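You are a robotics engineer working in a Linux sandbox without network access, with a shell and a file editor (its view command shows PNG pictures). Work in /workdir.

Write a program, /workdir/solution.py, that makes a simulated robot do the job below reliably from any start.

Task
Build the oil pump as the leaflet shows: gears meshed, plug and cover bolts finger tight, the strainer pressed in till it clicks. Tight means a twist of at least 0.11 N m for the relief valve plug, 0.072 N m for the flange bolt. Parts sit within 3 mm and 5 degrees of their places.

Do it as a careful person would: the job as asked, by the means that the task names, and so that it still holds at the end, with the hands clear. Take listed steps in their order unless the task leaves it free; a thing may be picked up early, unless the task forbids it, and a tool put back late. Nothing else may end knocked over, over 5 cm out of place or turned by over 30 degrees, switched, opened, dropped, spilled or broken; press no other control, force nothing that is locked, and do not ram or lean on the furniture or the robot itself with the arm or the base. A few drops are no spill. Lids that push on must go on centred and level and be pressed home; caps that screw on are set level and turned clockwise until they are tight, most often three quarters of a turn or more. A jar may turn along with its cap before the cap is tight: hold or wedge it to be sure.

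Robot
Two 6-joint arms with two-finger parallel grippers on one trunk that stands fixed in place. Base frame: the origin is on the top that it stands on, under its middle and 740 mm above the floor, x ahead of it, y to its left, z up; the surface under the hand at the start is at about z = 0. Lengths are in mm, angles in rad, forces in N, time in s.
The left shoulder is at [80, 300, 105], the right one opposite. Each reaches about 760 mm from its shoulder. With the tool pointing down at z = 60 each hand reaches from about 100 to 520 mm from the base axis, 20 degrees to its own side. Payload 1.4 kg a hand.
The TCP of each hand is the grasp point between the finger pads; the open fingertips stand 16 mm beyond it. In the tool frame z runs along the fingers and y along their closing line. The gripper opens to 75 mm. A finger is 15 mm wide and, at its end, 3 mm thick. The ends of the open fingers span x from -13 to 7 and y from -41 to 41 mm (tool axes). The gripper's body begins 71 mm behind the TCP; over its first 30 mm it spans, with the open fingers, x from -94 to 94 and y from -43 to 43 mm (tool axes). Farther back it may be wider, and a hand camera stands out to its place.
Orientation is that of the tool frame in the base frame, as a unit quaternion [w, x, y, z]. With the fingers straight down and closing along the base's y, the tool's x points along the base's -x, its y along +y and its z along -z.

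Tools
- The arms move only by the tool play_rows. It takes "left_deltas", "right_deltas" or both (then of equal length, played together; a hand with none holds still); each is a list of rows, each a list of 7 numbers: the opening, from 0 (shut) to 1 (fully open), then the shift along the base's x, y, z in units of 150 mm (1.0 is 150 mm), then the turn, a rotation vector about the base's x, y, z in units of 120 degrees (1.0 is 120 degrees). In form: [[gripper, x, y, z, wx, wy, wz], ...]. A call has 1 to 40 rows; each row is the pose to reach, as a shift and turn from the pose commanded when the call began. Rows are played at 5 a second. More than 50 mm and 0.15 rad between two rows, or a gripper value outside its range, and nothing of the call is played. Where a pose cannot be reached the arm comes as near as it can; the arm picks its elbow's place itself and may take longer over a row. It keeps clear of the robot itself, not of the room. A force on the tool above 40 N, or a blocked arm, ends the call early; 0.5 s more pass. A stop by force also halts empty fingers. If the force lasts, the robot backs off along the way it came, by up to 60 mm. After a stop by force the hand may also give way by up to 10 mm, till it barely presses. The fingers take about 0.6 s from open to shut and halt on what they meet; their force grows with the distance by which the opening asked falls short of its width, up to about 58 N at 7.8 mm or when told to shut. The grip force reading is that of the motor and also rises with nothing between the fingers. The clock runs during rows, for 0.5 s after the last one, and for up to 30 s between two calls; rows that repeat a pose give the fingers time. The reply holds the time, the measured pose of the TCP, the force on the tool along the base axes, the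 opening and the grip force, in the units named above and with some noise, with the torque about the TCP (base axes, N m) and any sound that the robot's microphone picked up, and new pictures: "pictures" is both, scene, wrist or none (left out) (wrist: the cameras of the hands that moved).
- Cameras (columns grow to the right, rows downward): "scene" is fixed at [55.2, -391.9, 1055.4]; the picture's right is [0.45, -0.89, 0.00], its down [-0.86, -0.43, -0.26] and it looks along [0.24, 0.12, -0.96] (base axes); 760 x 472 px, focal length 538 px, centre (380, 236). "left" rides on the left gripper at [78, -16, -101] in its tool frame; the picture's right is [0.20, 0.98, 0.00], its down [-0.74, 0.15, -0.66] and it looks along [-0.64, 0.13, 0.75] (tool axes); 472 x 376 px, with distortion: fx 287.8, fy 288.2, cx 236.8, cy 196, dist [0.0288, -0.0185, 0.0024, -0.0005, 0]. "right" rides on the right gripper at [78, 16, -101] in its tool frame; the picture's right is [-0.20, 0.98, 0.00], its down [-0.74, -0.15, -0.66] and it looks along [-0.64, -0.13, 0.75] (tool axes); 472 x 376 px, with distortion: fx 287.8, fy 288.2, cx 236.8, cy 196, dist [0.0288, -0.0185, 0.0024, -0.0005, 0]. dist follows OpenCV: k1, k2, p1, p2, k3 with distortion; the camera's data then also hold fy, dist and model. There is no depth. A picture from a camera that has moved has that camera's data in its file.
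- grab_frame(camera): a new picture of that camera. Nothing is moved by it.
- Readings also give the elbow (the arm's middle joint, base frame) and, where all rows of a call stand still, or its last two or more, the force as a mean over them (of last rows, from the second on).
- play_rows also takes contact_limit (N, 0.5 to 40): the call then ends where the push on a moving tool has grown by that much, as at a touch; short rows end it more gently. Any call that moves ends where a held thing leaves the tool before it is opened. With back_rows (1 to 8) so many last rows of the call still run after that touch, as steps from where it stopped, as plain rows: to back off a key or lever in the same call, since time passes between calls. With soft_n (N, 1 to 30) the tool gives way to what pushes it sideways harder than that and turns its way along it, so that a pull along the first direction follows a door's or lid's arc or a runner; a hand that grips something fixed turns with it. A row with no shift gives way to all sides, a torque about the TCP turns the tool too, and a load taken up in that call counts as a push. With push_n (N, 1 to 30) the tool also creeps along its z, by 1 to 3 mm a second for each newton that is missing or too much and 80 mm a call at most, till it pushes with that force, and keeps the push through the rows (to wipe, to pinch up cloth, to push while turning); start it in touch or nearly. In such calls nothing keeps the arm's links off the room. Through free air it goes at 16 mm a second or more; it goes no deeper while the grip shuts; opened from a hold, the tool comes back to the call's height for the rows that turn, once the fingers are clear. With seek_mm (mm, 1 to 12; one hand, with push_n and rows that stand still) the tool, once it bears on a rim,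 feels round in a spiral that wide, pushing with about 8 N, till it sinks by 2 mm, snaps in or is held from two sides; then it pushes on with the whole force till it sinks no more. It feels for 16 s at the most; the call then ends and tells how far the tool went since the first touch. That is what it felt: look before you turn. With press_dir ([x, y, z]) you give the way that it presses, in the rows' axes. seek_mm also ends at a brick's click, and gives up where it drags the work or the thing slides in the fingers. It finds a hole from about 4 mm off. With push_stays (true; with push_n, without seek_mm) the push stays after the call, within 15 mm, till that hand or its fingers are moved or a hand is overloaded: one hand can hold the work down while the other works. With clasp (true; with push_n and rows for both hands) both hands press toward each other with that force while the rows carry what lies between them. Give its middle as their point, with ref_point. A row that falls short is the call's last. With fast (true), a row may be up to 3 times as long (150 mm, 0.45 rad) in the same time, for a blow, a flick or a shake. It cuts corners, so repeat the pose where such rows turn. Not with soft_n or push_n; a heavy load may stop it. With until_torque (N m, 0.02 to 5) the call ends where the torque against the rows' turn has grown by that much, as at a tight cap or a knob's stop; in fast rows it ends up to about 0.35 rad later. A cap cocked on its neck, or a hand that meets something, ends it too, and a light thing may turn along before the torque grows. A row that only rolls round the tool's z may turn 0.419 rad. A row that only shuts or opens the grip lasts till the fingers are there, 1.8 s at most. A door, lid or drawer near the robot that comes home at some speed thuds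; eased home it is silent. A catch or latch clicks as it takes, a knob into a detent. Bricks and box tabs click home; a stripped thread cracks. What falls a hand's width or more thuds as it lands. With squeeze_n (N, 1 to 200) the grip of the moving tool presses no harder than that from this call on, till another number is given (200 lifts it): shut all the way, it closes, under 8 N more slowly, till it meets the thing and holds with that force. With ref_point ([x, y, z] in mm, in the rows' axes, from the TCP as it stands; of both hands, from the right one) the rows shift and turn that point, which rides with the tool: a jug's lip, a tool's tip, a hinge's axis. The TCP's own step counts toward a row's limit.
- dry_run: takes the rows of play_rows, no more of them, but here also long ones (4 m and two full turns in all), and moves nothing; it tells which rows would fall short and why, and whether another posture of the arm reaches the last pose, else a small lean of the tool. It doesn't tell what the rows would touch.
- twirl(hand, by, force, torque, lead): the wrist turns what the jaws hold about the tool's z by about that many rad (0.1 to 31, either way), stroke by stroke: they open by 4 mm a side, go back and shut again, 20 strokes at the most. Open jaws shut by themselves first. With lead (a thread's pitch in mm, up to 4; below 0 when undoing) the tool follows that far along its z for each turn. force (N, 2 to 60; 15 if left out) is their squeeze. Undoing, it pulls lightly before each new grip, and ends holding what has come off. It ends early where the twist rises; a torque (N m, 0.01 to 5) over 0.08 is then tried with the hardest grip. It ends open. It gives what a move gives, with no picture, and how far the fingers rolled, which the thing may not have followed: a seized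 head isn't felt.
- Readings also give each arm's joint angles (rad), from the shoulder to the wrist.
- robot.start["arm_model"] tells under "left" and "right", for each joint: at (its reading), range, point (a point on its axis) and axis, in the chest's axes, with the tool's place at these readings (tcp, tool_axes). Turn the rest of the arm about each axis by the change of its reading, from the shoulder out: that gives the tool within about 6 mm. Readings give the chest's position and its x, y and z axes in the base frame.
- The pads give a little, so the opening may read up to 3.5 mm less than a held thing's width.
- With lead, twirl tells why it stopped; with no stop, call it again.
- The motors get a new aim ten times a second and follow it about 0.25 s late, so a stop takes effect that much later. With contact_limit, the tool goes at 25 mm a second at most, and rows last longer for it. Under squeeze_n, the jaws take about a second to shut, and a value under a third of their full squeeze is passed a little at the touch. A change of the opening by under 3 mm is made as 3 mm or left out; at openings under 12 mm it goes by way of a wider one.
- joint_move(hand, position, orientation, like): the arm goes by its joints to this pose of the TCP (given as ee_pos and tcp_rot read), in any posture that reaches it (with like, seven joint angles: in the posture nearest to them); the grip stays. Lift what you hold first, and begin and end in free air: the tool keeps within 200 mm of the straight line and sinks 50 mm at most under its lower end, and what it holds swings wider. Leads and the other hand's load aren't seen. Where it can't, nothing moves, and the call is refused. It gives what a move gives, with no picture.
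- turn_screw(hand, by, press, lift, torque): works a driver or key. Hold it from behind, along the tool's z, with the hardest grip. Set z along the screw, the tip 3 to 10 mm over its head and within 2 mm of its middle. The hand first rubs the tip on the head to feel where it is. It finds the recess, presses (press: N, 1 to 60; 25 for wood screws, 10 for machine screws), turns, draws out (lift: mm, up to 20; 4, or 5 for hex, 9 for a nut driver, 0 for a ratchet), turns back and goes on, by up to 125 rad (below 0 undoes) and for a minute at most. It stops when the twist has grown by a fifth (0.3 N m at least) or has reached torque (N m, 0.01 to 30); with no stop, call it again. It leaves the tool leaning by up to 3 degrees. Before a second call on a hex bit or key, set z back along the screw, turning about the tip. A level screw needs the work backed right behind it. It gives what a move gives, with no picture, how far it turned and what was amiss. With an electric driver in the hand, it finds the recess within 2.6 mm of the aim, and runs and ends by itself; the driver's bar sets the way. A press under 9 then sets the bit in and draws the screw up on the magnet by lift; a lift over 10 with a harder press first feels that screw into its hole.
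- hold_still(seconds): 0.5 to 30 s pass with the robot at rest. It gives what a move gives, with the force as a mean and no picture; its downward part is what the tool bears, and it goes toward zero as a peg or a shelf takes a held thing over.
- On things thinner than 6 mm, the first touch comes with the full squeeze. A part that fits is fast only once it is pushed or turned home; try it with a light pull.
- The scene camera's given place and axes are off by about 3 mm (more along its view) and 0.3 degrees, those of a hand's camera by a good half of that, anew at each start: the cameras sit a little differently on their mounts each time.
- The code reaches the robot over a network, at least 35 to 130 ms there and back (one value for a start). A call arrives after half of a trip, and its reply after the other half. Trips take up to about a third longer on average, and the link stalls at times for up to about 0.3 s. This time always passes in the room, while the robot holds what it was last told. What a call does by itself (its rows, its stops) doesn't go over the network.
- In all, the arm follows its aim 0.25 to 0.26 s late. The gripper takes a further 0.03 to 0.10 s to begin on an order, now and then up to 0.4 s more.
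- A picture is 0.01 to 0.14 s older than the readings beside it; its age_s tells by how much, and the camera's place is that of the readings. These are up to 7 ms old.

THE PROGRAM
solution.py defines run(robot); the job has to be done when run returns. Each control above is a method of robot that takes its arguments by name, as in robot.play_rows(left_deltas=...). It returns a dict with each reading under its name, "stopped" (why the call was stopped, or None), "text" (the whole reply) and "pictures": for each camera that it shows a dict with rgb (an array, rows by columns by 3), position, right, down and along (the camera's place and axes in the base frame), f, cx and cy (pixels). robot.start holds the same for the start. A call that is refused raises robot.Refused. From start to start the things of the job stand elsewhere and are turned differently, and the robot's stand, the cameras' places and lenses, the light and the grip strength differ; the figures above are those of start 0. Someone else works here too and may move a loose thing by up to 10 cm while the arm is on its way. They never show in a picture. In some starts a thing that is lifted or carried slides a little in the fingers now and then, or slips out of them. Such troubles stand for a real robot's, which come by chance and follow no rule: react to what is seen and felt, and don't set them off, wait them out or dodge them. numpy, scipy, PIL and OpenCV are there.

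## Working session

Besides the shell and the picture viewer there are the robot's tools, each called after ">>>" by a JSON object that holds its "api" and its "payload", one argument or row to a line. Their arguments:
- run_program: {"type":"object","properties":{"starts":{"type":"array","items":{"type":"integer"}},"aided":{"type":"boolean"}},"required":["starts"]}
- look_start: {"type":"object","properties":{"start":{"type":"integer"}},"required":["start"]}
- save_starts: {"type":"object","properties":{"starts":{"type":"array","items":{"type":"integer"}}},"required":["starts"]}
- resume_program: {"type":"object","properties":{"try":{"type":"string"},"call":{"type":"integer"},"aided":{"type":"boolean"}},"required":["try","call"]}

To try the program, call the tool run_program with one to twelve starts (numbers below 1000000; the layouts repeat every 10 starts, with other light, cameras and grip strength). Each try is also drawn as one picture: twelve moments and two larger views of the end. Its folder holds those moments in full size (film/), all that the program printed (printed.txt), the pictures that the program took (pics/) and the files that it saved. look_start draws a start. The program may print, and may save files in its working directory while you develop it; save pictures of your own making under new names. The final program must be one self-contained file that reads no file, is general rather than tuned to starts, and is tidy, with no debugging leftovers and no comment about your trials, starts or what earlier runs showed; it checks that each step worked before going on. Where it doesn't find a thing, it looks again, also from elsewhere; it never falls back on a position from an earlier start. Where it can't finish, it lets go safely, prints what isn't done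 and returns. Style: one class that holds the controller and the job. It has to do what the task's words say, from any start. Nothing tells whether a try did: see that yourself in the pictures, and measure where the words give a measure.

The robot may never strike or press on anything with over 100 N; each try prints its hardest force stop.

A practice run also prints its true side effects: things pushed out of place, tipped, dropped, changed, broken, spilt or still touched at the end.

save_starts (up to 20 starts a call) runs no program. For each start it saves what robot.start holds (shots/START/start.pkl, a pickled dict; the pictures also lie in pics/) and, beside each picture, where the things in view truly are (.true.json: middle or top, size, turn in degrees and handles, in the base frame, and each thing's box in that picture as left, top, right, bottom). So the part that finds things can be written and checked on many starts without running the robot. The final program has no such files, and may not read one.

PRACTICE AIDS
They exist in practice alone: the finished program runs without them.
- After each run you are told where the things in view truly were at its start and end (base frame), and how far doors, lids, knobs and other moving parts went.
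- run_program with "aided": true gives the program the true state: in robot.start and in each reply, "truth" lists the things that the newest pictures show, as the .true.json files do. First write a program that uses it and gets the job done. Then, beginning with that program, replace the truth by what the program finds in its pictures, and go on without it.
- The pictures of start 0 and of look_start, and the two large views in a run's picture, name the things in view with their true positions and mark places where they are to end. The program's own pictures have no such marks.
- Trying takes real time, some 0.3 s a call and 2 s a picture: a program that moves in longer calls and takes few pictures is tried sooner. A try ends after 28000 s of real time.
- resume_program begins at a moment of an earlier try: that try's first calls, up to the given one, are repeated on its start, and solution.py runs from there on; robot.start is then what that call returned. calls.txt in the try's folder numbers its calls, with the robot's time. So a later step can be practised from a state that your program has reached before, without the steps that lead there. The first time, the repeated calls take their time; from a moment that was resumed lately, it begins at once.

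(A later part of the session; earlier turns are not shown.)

```bash
cd /workdir; ls dev; wc -l dev/m*.py
```

```text
004_start0.pkl
004_start20.pkl
ba0.pkl
ba0.py
ba1.py
ba2.py
base.py
bl.py
build.sh
c1.py
c10.py
c11.py
c12.py
c2.py
c3.py
c4.py
c5.py
c6.py
c7.py
c8.py
c9.py
cal.pkl
cv.py
devlog.py
e1.py
e2.py
e3.py
e4.py
ed.py
em0.py
em1.py
fing0.py
fing1.py
fit2.py
fits.pkl
fitshape.py
fl.py
hv.py
kin.py
lib.py
m0_head.py
m1_shapes.py
m2_vision.py
m3_arm.py
m4_job.py
m5_run.py
m6_screw.py
m7_all.py
mos.py
n.sh
old
ov.py
plot.py
pm.py
pv.py
seestat.py
sm.sh
st.py
stats.py
t1.py
t10.py
t11.py
t12.py
t13.py
t14.py
t15.py
t16.py
t17.py
t18.py
t19.py
t2.py
t20.py
t21.py
t22.py
t23.py
t24.py
t25.py
t26.py
t27.py
t28.py
t29.py
t3.py
t4.py
t5.py
t6.py
t7.py
t8.py
t9.py
tools.py
tr.py
x1.py
x10.py
x11.py
x12.py
x13.py
x14.py
x15.py
x16.py
x17.py
x18.py
x19.py
x2.py
x3.py
x4.py
x5.py
x6.py
x7.py
x8.py
x9.py
xh.py
   77 dev/m0_head.py
  207 dev/m1_shapes.py
  273 dev/m2_vision.py
   55 dev/m3_arm.py
  515 dev/m4_job.py
  371 dev/m5_run.py
   82 dev/m6_screw.py
   80 dev/m7_all.py
   11 dev/mos.py
 1671 total
```

```bash
cd /workdir/dev; cat m0_head.py m4_job.py
```

```text
"""Builds the oil pump with the right arm, guided by its hand camera.

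Every thing is described as a few upright prisms. Their edges are matched to the
pictures, which gives each thing's pose next to the fingers. Lengths are in mm.
"""
import itertools

import cv2
import numpy as np
from scipy.ndimage import map_coordinates
from scipy.optimize import least_squares
from scipy.spatial import ConvexHull
from scipy.spatial.transform import Rotation

inv = np.linalg.inv
norm = np.linalg.norm
rad = np.radians


# ---------------------------------------------------------------- poses

def pose(place=(0, 0, 0), turn=(0, 0, 0)):
    """4 x 4 pose(s) from places and rotation vectors."""
    place, turn = np.asarray(place, float), np.asarray(turn, float)
    out = np.zeros(np.broadcast_shapes(place.shape, turn.shape)[:-1] + (4, 4))
    out[..., :3, :3] = Rotation.from_rotvec(turn.reshape(-1, 3)).as_matrix().reshape(turn.shape + (3,))
    out[..., :3, 3] = place
    out[..., 3, 3] = 1
    return out


def frame(place, axes):
    """Pose from a place and three roughly orthogonal axes."""
    left, _, right = np.linalg.svd(np.array(axes, float).T)
    out = pose(place)
    out[:3, :3] = left @ right
    return out


def flat(x, y, z=0.0, yaw=0.0):
    """Upright pose(s)."""
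    x, y, z, yaw = np.broadcast_arrays(x, y, z, yaw)
    return pose(np.stack([x, y, z], -1), np.stack([0 * yaw, 0 * yaw, yaw], -1))


def twist(poses):
    """Places and rotation vectors of pose(s), as six numbers each."""
    turns = Rotation.from_matrix(poses[..., :3, :3].reshape(-1, 3, 3)).as_rotvec()
    return np.concatenate([poses[..., :3, 3], turns.reshape(poses.shape[:-2] + (3,))], -1)


def nudge(six):
    six = np.asarray(six, float)
    return pose(six[..., :3], six[..., 3:])


def carry(poses, points):
    """The points as the pose(s) place them."""
    return np.asarray(points, float) @ np.swapaxes(poses[..., :3, :3], -1, -2) + poses[..., None, :3, 3]


def yaw_of(where):
    return np.arctan2(where[1, 0], where[0, 0])


def tilt_of(where):
    return np.arccos(np.clip(where[2, 2], -1, 1))


def wrap(angle, period=2 * np.pi):
    return (angle + period / 2) % period - period / 2


def grid(*axes):
    """Every combination of the given values, one to a row."""
    return np.stack(np.meshgrid(*axes, indexing="ij"), -1).reshape(-1, len(axes)).astype(float)


# ---------------------------------------------------------------- grips

# For each part: its width in the fingers, how high the fingertips come on it, the turn that leaves it the same,
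# the tilts (degrees) at which it rests firmly on a level top, and others at which it may be found.
GRIPS = {"spindle": (12, 33, 0, (0, 90), ()), "drive gear": (40.2, 42, PITCH, (90,), (0, 62, 180)),
         "idler gear": (40.2, 15, PITCH, (0,), (90,)), "plunger": (15.7, 13, 0, (0, 90), ()),
         "spring": (13.7, 15, 0, (0, 90), ()), "plug": (22, 11, np.pi / 3, (0, 90), (70, 180)),
         "dowel": (10, 11, 0, (0, 90), ()), "cover": (28, 10, 2 * np.pi, (0,), ()),
         "bolt": (13, 20.4, np.pi / 3, (74, 104), (0, 180)), "strainer": (57, 58, 0, (71,), (0, 180))}
# The parts whose two ends are alike.
REVERSIBLE = ("spindle", "idler gear", "plunger", "spring", "dowel")
LEANS = rad(np.r_[-150:-50:10, -50:-24:5, -18, -12, -6, 0, 7, 14, 20:51:5, 60:151:10])
TIP, PAD = (2.5, 0, 16), np.array([2.0, 0, 12.5])
HOPELESS = 400


def corners_of(kind):
    return np.concatenate([piece["corners"] for piece in bulk(PARTS[kind])])


def size_of(kind):
    return np.ptp(corners_of(kind), axis=0).max() / 2


def middle_of(kind):
    return (corners_of(kind).min(0) + corners_of(kind).max(0)) / 2


def colour_of(kind):
    return next(piece["colour"] for piece in PARTS[kind] if "colour" in piece)


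def plainness(kind, view, model, where, screens, share):
    """How plainly a part shows at a pose: by the share of its edges found, by its colour and by how much of it is in sight."""
    shown, whole = (len(showing(view, model, where, some)[0]) for some in (screens, []))
    in_sight = in_picture(view, project(view, carry(where, model["inside"]))).mean() * shown / (whole + 1)
    return np.sqrt(in_sight) * (share + 0.4 * stands_out(view, model, where, colour_of(kind)))


def any_pose(kind, looks, centre):
    """Seeks a part within 20 mm of a point, however it is turned, in several looks at once. Returns the best (score, pose)."""
    model, steps = shape(moved(PARTS[kind], pose(-middle_of(kind)))), np.arange(-20, 21, 2)
    places, across, cells = centre + grid(steps, steps, steps), pose(grid(1.3 * steps, 1.3 * steps, [0])), []
    for _, base, _ in looks:
        seen = carry(base, np.r_[[centre], places])
        cells.append((seen[1:, :2] / seen[1:, 2:] * seen[0, 2] - seen[0, :2])[:, ::-1] / 2.6 + 10)
    guesses, found = [], []
    for turn in attitudes(kind):
        total = 0.0
        for (view, base, screens), cell in zip(looks, cells):
            middle = base @ pose(centre) @ turn
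            total += read(appraise(view, model, middle, across @ middle, screens[:1], 2).reshape(21, 21, 1), cell)[:, 0]
        guesses.append((total.max(), pose(places[total.argmax()]) @ turn))
    for _, guess in sorted(guesses, key=lambda guess: -guess[0])[:30]:
        at, share, _ = refine(looks, model, guess, guess, [4, 4, 4, 0.15, 0.15, 0.2], (6, 4, 3, 2, 1.5, 1.5))
        scores = [plainness(kind, view, model, base @ at, screens, share) for view, base, screens in looks]
        found.append(((np.mean(scores) + np.median(scores)) / 2, at @ pose(-middle_of(kind))))
    return max(found, key=lambda one: one[0])


def grip_axis(kind):
    return np.array([*(BOSS if kind == "cover" else (0, 0)), GRIPS[kind][1]])


def grips_on(kind, turns):
    """Tool poses that hold a part, in its own axes, by lean and turn; the last two leans take it by its ends.

    Also gives for each lean the width held, and how ill it suits the work on the pump.
    """
    tall, tips = corners_of(kind)[:, 2].max(), np.array([(FRONT, 16), *FINGER[:2, 1::-1]]) - PAD[::2]
    lifts = np.minimum((np.c_[np.sin(LEANS), np.cos(LEANS)] @ tips.T).max(1), 5.8)
    grips = np.r_[flat(0, 0, GRIPS[kind][1] + lifts) @ heading(0, LEANS), pose([0, 0, tall / 2], np.outer([1, -1], [np.pi / 2, 0, 0]))]
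    faults = np.interp(np.degrees(LEANS), [-56, -50, -15, 0, 40, 50, 60, 61], [HOPELESS, 70, 8, 0, 10, 30, 70, HOPELESS])
    return (flat(*grip_axis(kind)[:2], 0, turns) @ (grips @ pose(-PAD))[:, None],
            np.r_[[GRIPS[kind][0]] * len(LEANS), tall, tall][:, None], np.r_[faults, [HOPELESS] * 2][:, None])


def other_end(kind):
    """The turn that puts a part's top where its foot was."""
    return pose([0, 0, corners_of(kind)[:, 2].max() + corners_of(kind)[:, 2].min()], [np.pi, 0, 0])


def attitudes(kind):
    """Turns that cover all the ways in which a part can lean."""
    period, most = GRIPS[kind][2], 30 if kind == "cover" else 90 if kind in REVERSIBLE else 180
    spins = np.linspace(0, period, max(int(period / 0.18), 1), endpoint=False)
    return np.concatenate([pose(turn=[-tilt * np.sin(way), tilt * np.cos(way), 0]) @ flat(0, 0, 0, spins)
                           for tilt in rad(np.arange(0, most + 1, 10))
                           for way in np.linspace(0, 2 * np.pi, 1 + int(32 * np.sin(tilt)), endpoint=False)])


def resting(kind, tilt):
    """The pose of a part that rests, tilted so far, with its middle over the origin."""
    turn = pose(turn=[0, rad(tilt), 0]) @ flat(0, 0, 0, GRIPS[kind][2] / 2 if tilt % 180 else 0)
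    corners = carry(turn, corners_of(kind))
    return pose(-np.r_[(corners.min(0) + corners.max(0))[:2] / 2, corners[:, 2].min()]) @ turn


# ---------------------------------------------------------------- the job

ROW_UNITS = np.array([150, 150, 150] + [rad(120)] * 3)
ROCKING = np.array([-0.016, -0.024, -0.008])
CONVINCING = 0.5
# How far a thing may be from where it is thought: before calibration, standing on the bench, just after a look.
UNSURE, ON_BENCH, STEADY = [30, 30, 15, 0.06, 0.06, 0.2], [15, 15, 3, 0.013, 0.013, 0.3], [1.5, 1.5, 0.8, 0.005, 0.005, 0.02]
# The same for a part: firm in the fingers, straight or aslant, after it has slid in them, and in its hole.
HELD, HELD_ASLANT = [1.0, 0.6, 0.25, 0.008, 0.02, 0.05], [0.3, 0.6, 0.6, 0.008, 0.02, 0.05]
SLID, SOCKETED = [1.5, 0.6, 1.0, 0.015, 0.1, 0.05], [0.3, 0.3, 0.2, 0.003, 0.003, 1]
# Rounds of views over the bench: the hand's distance from the base, its height, its lean and its bearings.
ROUNDS = [(240, 190, 14, (-14, 14, 42)), (310, 190, 20, (-20, 10, 40, 62)), (150, 160, 0, (60, 30))]
# The part of the bench that is searched, and the heights of the tops on which a fallen part can lie.
AREA, TOPS = ((40, 770), (-620, 240)), (0, 8, BLOCK_TOP, FLOOR, DECK, DECK + LID)
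# The leaflet's steps: the part, its axis on the pump, and the height of its foot at the hole's mouth, when let go and at home.
STEPS = ([("spindle", IDLER_AXIS, FLOOR, 37, 28), ("drive gear", DRIVE_AXIS, FLOOR, 33, 18), ("idler gear", IDLER_AXIS, DECK, 60, FLOOR),
          ("plunger", TOWER, DECK, 62, 15), ("spring", TOWER, DECK, 60, 37), ("plug", TOWER, DECK, DECK, 64)]
         + [("dowel", at, DECK, 64, 60) for at in DOWEL_HOLES] + [("cover", (0, 0), DECK + 8, DECK, DECK)]
         + [("bolt", at, DECK + LID, DECK, 64) for at in BOLT_HOLES] + [("strainer", BOSS, DECK + BOSS_TOP, 86, 84)])
# For each thread: its pitch, and the twist above friction (N m) that it is brought to.
THREADS = {"plug": (1.5, 0.25), "bolt": (1.25, 0.33)}
# Where a part is aimed beside its hole, one try after the other.
FEELING = [(0, 0), (0, 0), (-1.5, 0), (1.5, 0), (0, 1.3), (0, -1.3), (-3, 0), (3, 0)]


def need(condition, trouble):
    if not condition:
        raise RuntimeError(trouble)


class PumpBuilder:
    """Moves the right arm, keeps track of every thing and works through the leaflet.

    A stand is whatever carries parts: the pump, a block, the hand, or the spot under a loose part.
    Each part notes the stand that it is on (None if it is lost), its pose there, and whether it is out of any hole.
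    """

    def __init__(self, robot):
        self.robot, self.state = robot, robot.start
        self.chain = chain_of(robot.start, "right")
        self.hub = self.chain["points"][0, :2]
        self.body = shape(MAST + [prism(disc(66, *self.hub * [1, side], 16), 0, 165) for side in (1, -1)])
        picture = robot.start["pictures"]["right"]
        self.mount = inv(self.reading()) @ frame(picture["position"], [picture[k] for k in ("right", "down", "along")])
        self.offsets, self.bench, self.white, self.view = np.zeros(6), 0.0, None, None
        self.aim, self.doubt, self.opening, self.clicked = self.angles(), 0.5, 75.0, False
        self.stands, self.shunned = {}, []
        self.parts = [{"kind": kind, "on": block, "at": pose(place), "loose": False, "holes": [(block, pose(place), BLOCK_TOP)]}
                      for block in STOCK for kind, place, _ in STOCK[block]]
        self.parts += [{"kind": kind, "on": kind, "at": pose(), "loose": True, "holes": []} for kind in ("idler gear", "cover")]

    # ------------------------------------------------------------ where the arm is and can be

    def reading(self):
        return pose(self.state["right_ee_pos"], Rotation.from_quat(np.roll(self.state["right_tcp_rot"], -1)).as_rotvec())

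    def angles(self):
        return inverse(self.chain, self.reading(), np.array(self.state["right_joint angles"])[JOINTS])[0]

    def width(self):
        return self.state["right_gripper_width"]

    def tool_at(self, angles):
        """Where the tool truly is at these joint readings."""
        return forward(self.chain, angles + self.offsets)[0]

    def tool(self):
        return self.tool_at(self.angles())

    def bearing(self, where):
        return np.arctan2(where[..., 1, 3] - self.hub[1], where[..., 0, 3] - self.hub[0])

    def solve(self, goals):
        """Joint readings for true tool pose(s), and by how much they miss."""
        seed = np.tile(self.chain["at"] * [0, 1, 1, 1, 1, 0], goals.shape[:-2] + (1,))
        seed[..., 0] = self.bearing(goals)
        return inverse(self.chain, goals, seed, self.offsets)

    def gaps(self, centres, radii):
        """How far balls stay from the bench, the robot's own body and every known thing."""
        gaps = np.minimum(centres[..., 2] - radii - self.bench, clearance(centres, radii, self.body))
        for stand, where in self.stands.items():
            if self.pieces(stand):
                wary = 8 if stand == "leaflet" else 0
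                gaps = np.minimum(gaps, clearance(carry(inv(where), centres), radii + wary, shape(bulk(self.pieces(stand)))))
        return gaps

    def room(self, angles, widths, load=True):
        """How far the hand, its load and the forearm stay from everything at these joint readings, with a margin sideways."""
        tools, _, joints = forward(self.chain, angles + self.offsets)
        spread = np.broadcast_to(widths, angles.shape[:-1])[..., None, None] * HAND[:, 4:] * tools[..., None, :3, 1]
        forearm = joints[..., 2:3, :] + np.array([[0.5], [0.75], [1.0]]) * (joints[..., 3:4, :] - joints[..., 2:3, :])
        held = np.concatenate([np.zeros((0, 3))] + [piece["corners"][::3] for piece in bulk(self.pieces("hand")) if load])
        centres = np.concatenate([carry(tools, HAND[:, :3]) + spread, forearm, joints[..., 4:, :], carry(tools, held)], -2)
        return self.gaps(centres + [0, 0, 2], np.r_[HAND[:, 3], [50] * 5, np.zeros(len(held))] + 2).min(-1)

    def strain(self, goals, widths, above, margin=1):
        """How awkward each tool pose is, together with the pose some way above it; those that led to trouble count more."""
        widths, total = np.broadcast_to(widths, goals.shape[:-2]), 12 * abs(goals[..., 2, 1])
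        for tool in self.shunned:
            total += 16 * np.exp(-((difference(goals, tool) / [70, 70, 70, 0.5, 0.5, 0.5]) ** 2).sum(-1))
        total[(goals[..., 2, 2] > -0.5) | (widths > 75)] = HOPELESS
        for poses in (goals, pose([0, 0, above]) @ goals):
            left = total < HOPELESS
            if left.any():
                angles, miss = self.solve(poses[left])
                spare = np.minimum(angles - self.chain["low"], self.chain["high"] - angles).min(1)
                total[left] += (40 * miss + 150 * np.maximum(0.1 - spare, 0) + 1.2 * abs(angles[:, 5])
                                + 7 * np.maximum(0.9 - angles[:, 2], 0))
                angles, left = angles[total[left] < HOPELESS], total < HOPELESS
                room = self.room(angles, widths[left], False)
                total[left] += 25 * np.maximum(-room - 1.5, 0) + np.maximum(margin - room, 0)
        return np.minimum(total, HOPELESS)

    # ------------------------------------------------------------ moving

    def play(self, path, opening=None, look=False, **limits):
        """Runs through joint readings, five a second. Tells whether nothing stopped it."""
        self.opening = self.opening if opening is None else float(np.clip(opening, 0, 75))
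< truncated lines 296-346 >
...p.r_[legs * heights[0], heights, legs[::-1] * heights[-1]])
            cost = heights.max() + 10 * np.maximum(12 - self.room(way[4:-4], width), 0).sum()
            if cost < best - 20:
                best, path = cost, way
            if best < 100:
                break
        arrived = self.play(self.pace(path, 30 if self.pieces("hand") else 44), opening, **options)
        need(arrived or (opening == 75 and not self.state["stopped"]), "the hand met something")

    def line(self, goal, step):
        """Tool poses on the straight way to a goal."""
        start = self.tool_at(self.aim)
        change = difference(goal, start)
        shares = np.linspace(0, 1, 2 + int(norm(change * LEVER) / step))[1:, None]
        return pose(start[:3, 3] + shares * change[:3], shares * change[3:]) @ pose(-start[:3, 3]) @ start

    def steer(self, goals, pivot, rocking, **options):
        """Follows tool poses while rocking about a point on the tool, which keeps the joints from sticking."""
        sizes = np.broadcast_to(rocking, len(goals)) * (-1) ** np.arange(len(goals))
        turns = np.outer(sizes, carry(flat(0, 0, 0, self.bearing(goals[0])), [ROCKING])[0])
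        points = carry(goals, [pivot])[:, 0]
        return self.play(self.solve(pose(points, turns) @ pose(-points) @ goals)[0], **options)

    def glide(self, goals, pivot=TIP, **options):
        """Follows tool poses through free air, comes to rest at the last and learns how far the arm trails."""
        rocking = np.r_[np.full(len(goals), 0.7), np.linspace(1.5, 0, 9)]
        need(self.steer(np.r_[goals, [goals[-1]] * 9], pivot, rocking, **options), "the hand met something")
        if self.bears():
            need(self.tool()[2, 3] < goals[-1, 2, 3] + 4, "the hand rests on something")
        else:
            self.aim = self.aim + self.doubt * (self.angles() - self.aim)
            self.doubt = max(0.2, self.doubt / 2)

    def bears(self):
        return self.state["right_force"][2] > 13

    def settle(self, goal, within=np.inf, pivot=TIP, step=5, **options):
        """Goes straight to a pose, again and again while the tool rests too far from it."""
        for again in range(6):
            self.glide(self.line(goal, step), pivot, **options)
            if norm(difference(self.tool(), goal)[:3]) < within * (1 + again / 8) or self.bears():
                break

    def rise(self, height, step=7, rocking=0, **options):
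        return self.steer(self.line(pose([0, 0, height]) @ self.tool_at(self.aim), step), TIP, rocking, **options)

    def park_left(self):
        """Draws the idle hand back beside its own base."""
        base = chain_of(self.robot.start, "left")["points"][0]
        shift = (base + [150, 90, 0] - self.state["left_ee_pos"]) * [1, 1, 0]
        rows = [[1.0, *(shift * share / 150).tolist(), 0.0, 0.0, 0.0] for share in np.linspace(0, 1, 13)[1:]]
        self.state = self.robot.play_rows(left_deltas=rows, pictures="none")

    # ------------------------------------------------------------ seeing

    def take_in(self, picture):
        self.view = develop(picture, self.white)
        self.white = self.view["white"]
        self.view.update(angles=self.angles(), width=self.width())

    def camera(self, view):
        return self.tool_at(view["angles"]) @ self.mount

    def part(self, kind):
        return next(part for part in self.parts if part["kind"] == kind)

    def where(self, part):
        return (self.tool() if part["on"] == "hand" else self.stands[part["on"]]) @ part["at"]

    def pieces(self, stand, but=None):
        """A stand with the parts that it carries."""
        parts = [part for part in self.parts if part["on"] == stand]
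        own = list(STANDS.get(stand, []))
        if stand == "pump":
            own += SEAM if any(part["kind"] == "cover" and not part["loose"] for part in parts) else OPEN_DECK
        return own + [piece for part in parts if part is not but for piece in moved(PARTS[part["kind"]], part["at"])]

    def screens(self, view, but=None):
        """What may hide things in a view: the gripper, its load and the known stands."""
        hand, back = gripper(view["width"]) + (self.pieces("hand") if but != "hand" else []), inv(self.camera(view))
        return [(shape(bulk(hand)), inv(self.mount))] + [(shape(bulk(self.pieces(stand))), back @ where)
                                                        for stand, where in self.stands.items() if stand != but and self.pieces(stand)]

    def match(self, view, stand, guess, slack, spread, but=None):
        """The pose of a stand in one view, sought `slack` mm around a guess, and how well it shows."""
        doubtful = bulk(moved(PARTS[but["kind"]], but["at"])) if but else []
        model, screens, camera = shape(self.pieces(stand, but) + doubtful), self.screens(view, stand), self.camera(view)
        prior = start = inv(camera) @ guess
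        size = max(norm(model["points"][:, :2], axis=1).max(), 2 * slack)
        while slack > 1:
            steps, pixels = np.linspace(-slack, slack, 9), slack / 4 * view["focal"][0] / norm(prior[:3, 3])
            poses = start @ flat(*grid(steps, steps, steps[1::3] / 2, steps[1:-1] / size).T)
            start = poses[rate(view, model, start, poses, screens, max(0.6 * pixels, 0.8)).argmax()]
            slack /= 4
        fit, share, count = refine([(view, pose(), screens)], model, start, prior, spread)
        return camera @ fit, share * min(1, count / (60 if stand in STANDS else 30))

    def see(self, stand, slack=0, but=None):
        """Brings a stand's pose up to date from the newest picture. Tells whether it shows there."""
        guess, spread = self.stands[stand], ON_BENCH if slack else STEADY
        best = least = 0.38 if stand in STANDS else CONVINCING
        guess = flat(*guess[:3, 3], yaw_of(guess)) if slack else guess
        for reach in (slack, 16) if slack else (1.5, 5):
            where, share = self.match(self.view, stand, guess, reach, spread, but)
            if stand in PARTS:
                # A small thing's size tells little of its distance: go also by the top that it lies on and by its last place.
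                ray = where[:3, 3] - self.camera(self.view)[:3, 3]
                trust, by_size = np.array([2, 2, 2] if slack < 10 else [15, 15, 2]) ** -2.0, (GRIPS[stand][0] / 2 + size_of(stand)) / 0.3
                where[:3, 3] -= ray * ((where - guess)[:3, 3] * trust @ ray) / (ray * trust @ ray + by_size ** 2)
                share += 0.2 * stands_out(self.view, shape(self.pieces(stand)), inv(self.camera(self.view)) @ where, colour_of(stand))
            if share > best:
                best, self.stands[stand] = share, where
            self.note("see", stand, share, difference(where, guess))
            if best > 0.62:
                break
        return best > least

    def see_part(self, part, spread, shifts=((0, 0, 0, 0, 0, 0),), least=0.0):
        """Fits one part's pose on its stand, from the likeliest of some shifts about the point where it is gripped.

        Tells how well it shows; the pose is kept only if that is above `least`.
        """
        view, stand, middle = self.view, part["on"], pose(grip_axis(part["kind"]))
        base = inv(self.mount) if stand == "hand" else inv(self.camera(view)) @ self.stands[stand]
        others = bulk(self.pieces(stand, part))
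        if stand == "hand":
            view = blanked(view, shape(self.pieces("pump")), inv(self.camera(view)) @ self.stands["pump"], self.screens(view, "pump"))
        screens = self.screens(view, stand) + ([(shape(others), base)] if others else [])
        model, prior = shape(moved(PARTS[part["kind"]], inv(middle))), base @ part["at"] @ middle
        poses = prior @ nudge(shifts)
        start = poses[(rate(view, model, prior, poses, screens) - 0.004 * norm(np.array(shifts)[:, :3], axis=1)).argmax()]
        fit, share, count = refine([(view, pose(), screens)], model, start, prior, spread, (3, 2, 1.5, 1.5))
        share = share * min(1, count / 20) + (0 if stand == "hand" else 0.2 * max(stands_out(view, model, fit, colour_of(part["kind"])), 0))
        if share > least:
            part["at"] = inv(base) @ fit @ inv(middle)
        self.note("part", part["kind"], share, twist(inv(prior) @ fit), count)
        return share

    def note(self, *what):
        pass

    def look_at(self, place, spot=(10, 0, 75), away=()):
        """Takes a picture with a place at some spot before the fingers, heading away from some yaws. Returns its own."""
        rolls, leans = grid(rad([0, -35, 35, -70, 70]), rad([-10, 0, 10, 20, 30, 40, 50])).T
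        yaws = self.bearing(pose(place)) + rolls
        goals = pose(place) @ heading(yaws, leans) @ pose(-np.array(spot))
        sights = (goals @ self.mount)[:, None, :3, 3] - place
        blocked = (self.gaps(place + sights / norm(sights, axis=-1, keepdims=True) * np.arange(36, 150, 8)[:, None], 4) < 0).any(1)
        costs = self.strain(goals, 75, 5, 20) + 8 * abs(leans) + 25 * blocked
        costs += sum(20 * (abs(wrap(yaws - yaw)) < 0.9) for yaw in away)
        self.travel(goals[costs.argmin()], 75, look=True)
        return yaws[costs.argmin()]

    def look_around(self, radius, height, lean, bearings):
        views = []
        for bearing in rad(bearings):
            place = self.hub + radius * np.array([np.cos(bearing), np.sin(bearing)])
            self.travel(pose([*place, height]) @ heading(bearing, rad(lean)), 75, look=True)
            views.append(self.view)
        return views

    def glances(self, centre, count=18):
        """Yields views of the bench, each of the spots least seen so far that lie nearest to a place."""
        spots = grid(*[np.arange(*span, 20) for span in AREA], [self.bench + 8])
        apart = norm(spots[:, None, :2] - spots[:, :2], axis=-1)
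        wanted = ((40 + norm(spots[:, :2] - centre[:2], axis=1)) ** -3 * (abs(norm(spots[:, :2] - self.hub, axis=1) - 410) < 310)
                  * (self.gaps(spots + [0, 0, 75], 0) > 0))
        away = []
        for _ in range(count):
            target = ((apart < 70) @ wanted).argmax()
            away = [self.look_at(spots[target], (-25, 0, 140), away)]
            yield self.view
            points = carry(inv(self.camera(self.view)), spots)
            seen = in_picture(self.view, project(self.view, points), 15) & (points[:, 2] > 0) & (norm(points, axis=1) < 380)
            for model, where in self.screens(self.view):
                seen &= ~hidden(points, model, where, 3)
            wanted *= np.where(seen, 0.03, np.where(apart[target] < 70, 0.4, 1))

    # ------------------------------------------------------------ getting to know the bench

    def find(self, stand, views, centre=(380, -180), reach=420, spread=ON_BENCH):
        """Seeks an upright stand anywhere in some views. Tells whether it is now known."""
        self.stands.pop(stand, None)
        for view in views:
            view["camera"] = pose([0, 0, -self.bench]) @ self.camera(view)
            view["free"] = unhidden(view, self.screens(view))
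        model = shape(self.pieces(stand))
        size = norm(model["points"][:, :2], axis=1).max()
        cell = 1.5 if size < 30 else 2.5
        turns = np.arange(0, PITCH if stand == "idler gear" else 2 * np.pi, max(1.3 * cell / size, 0.04))
        best = CONVINCING
        for _, guess in sweep(views, model, centre, reach, cell, turns):
            guess = pose([0, 0, self.bench]) @ guess
            seen = [len(showing(v, model, inv(self.camera(v)) @ guess, self.screens(v, stand))[0])
                    / norm((inv(self.camera(v)) @ guess)[:3, 3]) for v in views]
            where, share = self.match(views[np.argmax(seen)], stand, guess, 6, spread)
            if share > best:
                best, self.stands[stand] = share, where
        self.note("found", stand, best, self.stands.get(stand, pose())[:3, 3])
        return best > CONVINCING

    def seek(self, stand, centre=(380, -180)):
        """Looks all over the bench for a stand whose place is not known."""
        need(any(self.find(stand, [view]) for view in self.glances(centre)), f"the {stand} is not to be seen")

    def fit_mount(self, views):
        """Finds the camera's true place from the outline of the open fingers."""
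        model, given, places = shape(gripper(views[0]["width"])), inv(self.mount), []
        poses = given @ pose(grid(*[np.arange(-9, 9.1, 1.5)] * 3))
        start = poses[sum(rate(view, model, given, poses, []) for view in views[:3]).argmax()]
        for view in views:
            places.append(inv(refine([(view, pose(), [])], model, start, given, [5, 5, 5, 1e-5, 1e-5, 1e-5])[0])[:3, 3])
        self.mount[:3, 3] = np.median(places, axis=0)

    def fit_joints(self, view, sightings):
        """Adds the pump in a view to the sightings, and finds the joints' offsets from all of them."""
        def misses(x):
            pumps = forward(self.chain, angles + np.r_[0, x[:5]])[0] @ self.mount @ seen @ pose([0, 0, DECK])
            return np.r_[(difference(pumps, flat(*x[5:]) @ pose([0, 0, DECK])) * LEVER).ravel(), x[:5] / 0.04, x[7] / 8]

        pump = self.stands["pump"]
        where, share = self.match(view, "pump", pump, 24, UNSURE)
        if share > 0.7 and len(showing(view, shape(OPEN_DECK), inv(self.camera(view)) @ where, self.screens(view, "pump"))[0]) > 130:
            sightings.append((view["angles"], inv(self.camera(view)) @ where))
            angles, seen = map(np.array, zip(*sightings))
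            x = least_squares(misses, np.r_[self.offsets[1:], pump[:3, 3], yaw_of(pump)], loss="soft_l1", x_scale="jac").x
            self.offsets, self.bench, self.stands["pump"] = np.r_[0, x[:5]], x[7], flat(*x[5:])

    def survey(self):
        """Calibrates the camera and the joints on the pump, and finds everything else."""
        views, sightings = self.look_around(*ROUNDS[0]), []
        self.fit_mount(views)
        more = (view for way in ROUNDS[1:] for view in self.look_around(*way))
        need(any(self.find("pump", [view], spread=UNSURE) for view in itertools.chain(views[::-1], more)), "the pump is not to be seen")
        pump = self.stands["pump"]
        for roll, lean in ((0, 25), (50, 25), (70, 0), (0, 5), (-70, 0), (-50, 25)):
            yaw = self.bearing(pump) + rad(roll)
            self.travel(flat(*pump[:2, 3], 130, yaw) @ pose([25, 0, 0]) @ heading(0, rad(lean)), look=True)
            self.fit_joints(self.view, sightings)
        views += self.look_around(*ROUNDS[1]) + self.look_around(*ROUNDS[2])
        for view in views:
            self.fit_joints(view, sightings)
        self.note("calibrated", len(sightings), np.degrees(self.offsets[1:]), self.bench, self.mount[:3, 3])
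        need(len(sightings) > 3, "the pump does not show well enough")
        for stand in ("bolt block", "parts block", "leaflet", "cover", "idler gear"):
            self.find(stand, views)
```

```bash
cd /workdir/dev; sed -n 215,275p m4_job.py
```

```text
    def play(self, path, opening=None, look=False, **limits):
        """Runs through joint readings, five a second. Tells whether nothing stopped it."""
        self.opening = self.opening if opening is None else float(np.clip(opening, 0, 75))
        path = np.r_[path, [path[-1]] * 2] if look else path
        for first in range(0, len(path), 40):
            some = path[first:first + 40]
            steps = difference(forward(self.chain, some)[0], forward(self.chain, self.aim)[0]) / ROW_UNITS
            pictures = "wrist" if look and first + 40 >= len(path) else "none"
            self.state = self.robot.play_rows(right_deltas=[[self.opening / 75] + row for row in steps.tolist()],
                                              pictures=pictures, **limits)
            self.aim = some[-1]
            self.clicked |= "snap" in str(self.state.get("heard"))
            stopped = self.state["stopped"] or "out of reach" in self.state["text"]
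            if stopped:
                self.aim, self.doubt = self.angles(), 0.9
                break
        if look:
            self.take_in((self.state["pictures"] or self.robot.grab_frame(camera="right")["pictures"])["right"])
        for part in self.parts:
            if part["on"] == "hand" and (self.width() < 0.6 * part["width"] or "left the tool" in str(stopped)):
                self.lose(part)
        return not stopped

    def grip(self, opening, **options):
        self.play(self.aim[None], opening, **options)

    def pace(self, way, stride=44):
        """Rows that go smoothly through closely spaced joint readings."""
        tools = forward(self.chain, way)[0]
        steps = difference(tools[1:], tools[:-1])
        ticks = np.r_[0, np.cumsum(np.max([norm(steps[:, :3], axis=1) / stride, norm(steps[:, 3:], axis=1) / 0.13,
                                           abs(np.diff(way, axis=0)).max(1) / 0.16], axis=0))]
        at = ticks[-1] * (1 - np.cos(np.linspace(0, np.pi, 3 + int(ticks[-1] * np.pi / 2))[1:])) / 2
        return np.stack([np.interp(at, ticks, joint) for joint in way.T], 1)

    def lifted(self, angles, lifts):
        """Joint readings with the tool so much higher; it leans if it has to."""
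        goals = flat(0, 0, lifts) @ self.tool_at(angles)
        return inverse(self.chain, goals, angles, self.offsets, LEVER * [1, 1, 1, 0.2, 0.2, 0.2])[0]

    def travel(self, goal, opening=None, **options):
        """Moves to a tool pose, no higher over whatever is in the way than it has to."""
        change, width = self.solve(goal)[0] - self.aim, max(self.opening, opening or 0)
        count = 5 + int(norm(difference(goal, self.tool_at(self.aim)) * LEVER) / 18)
        even, lifts, best = np.linspace(0, 1, count), np.r_[0:60:10, 60:181:15], np.inf
        for swing in (even, even ** 3, 1 - (1 - even) ** 3):
            level = self.aim + np.c_[swing, np.tile(even[:, None], 5)] * change
            room = self.room(self.lifted(level, lifts[:, None]), width)
            heights = lifts[(lifts[:, None] + 8 * np.maximum(16 - room, 0) + 30 * np.maximum(-room, 0)).argmin(0)]
            along = np.r_[0, np.cumsum(norm(np.diff(self.tool_at(level)[:, :3, 3], axis=0), axis=1))]
            heights = (heights - 0.6 * abs(along - along[:, None])).max(1)
            heights = np.minimum(np.maximum.accumulate(heights), np.maximum.accumulate(heights[::-1])[::-1])
            legs = np.linspace(0, 1, 5)[:-1]
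            way = self.lifted(np.r_[[level[0]] * 4, level, [level[-1]] * 4], np.r_[legs * heights[0], heights, legs[::-1] * heights[-1]])
            cost = heights.max() + 10 * np.maximum(12 - self.room(way[4:-4], width), 0).sum()
            if cost < best - 20:
                best, path = cost, way
            if best < 100:
                break
        arrived = self.play(self.pace(path, 30 if self.pieces("hand") else 44), opening, **options)
```

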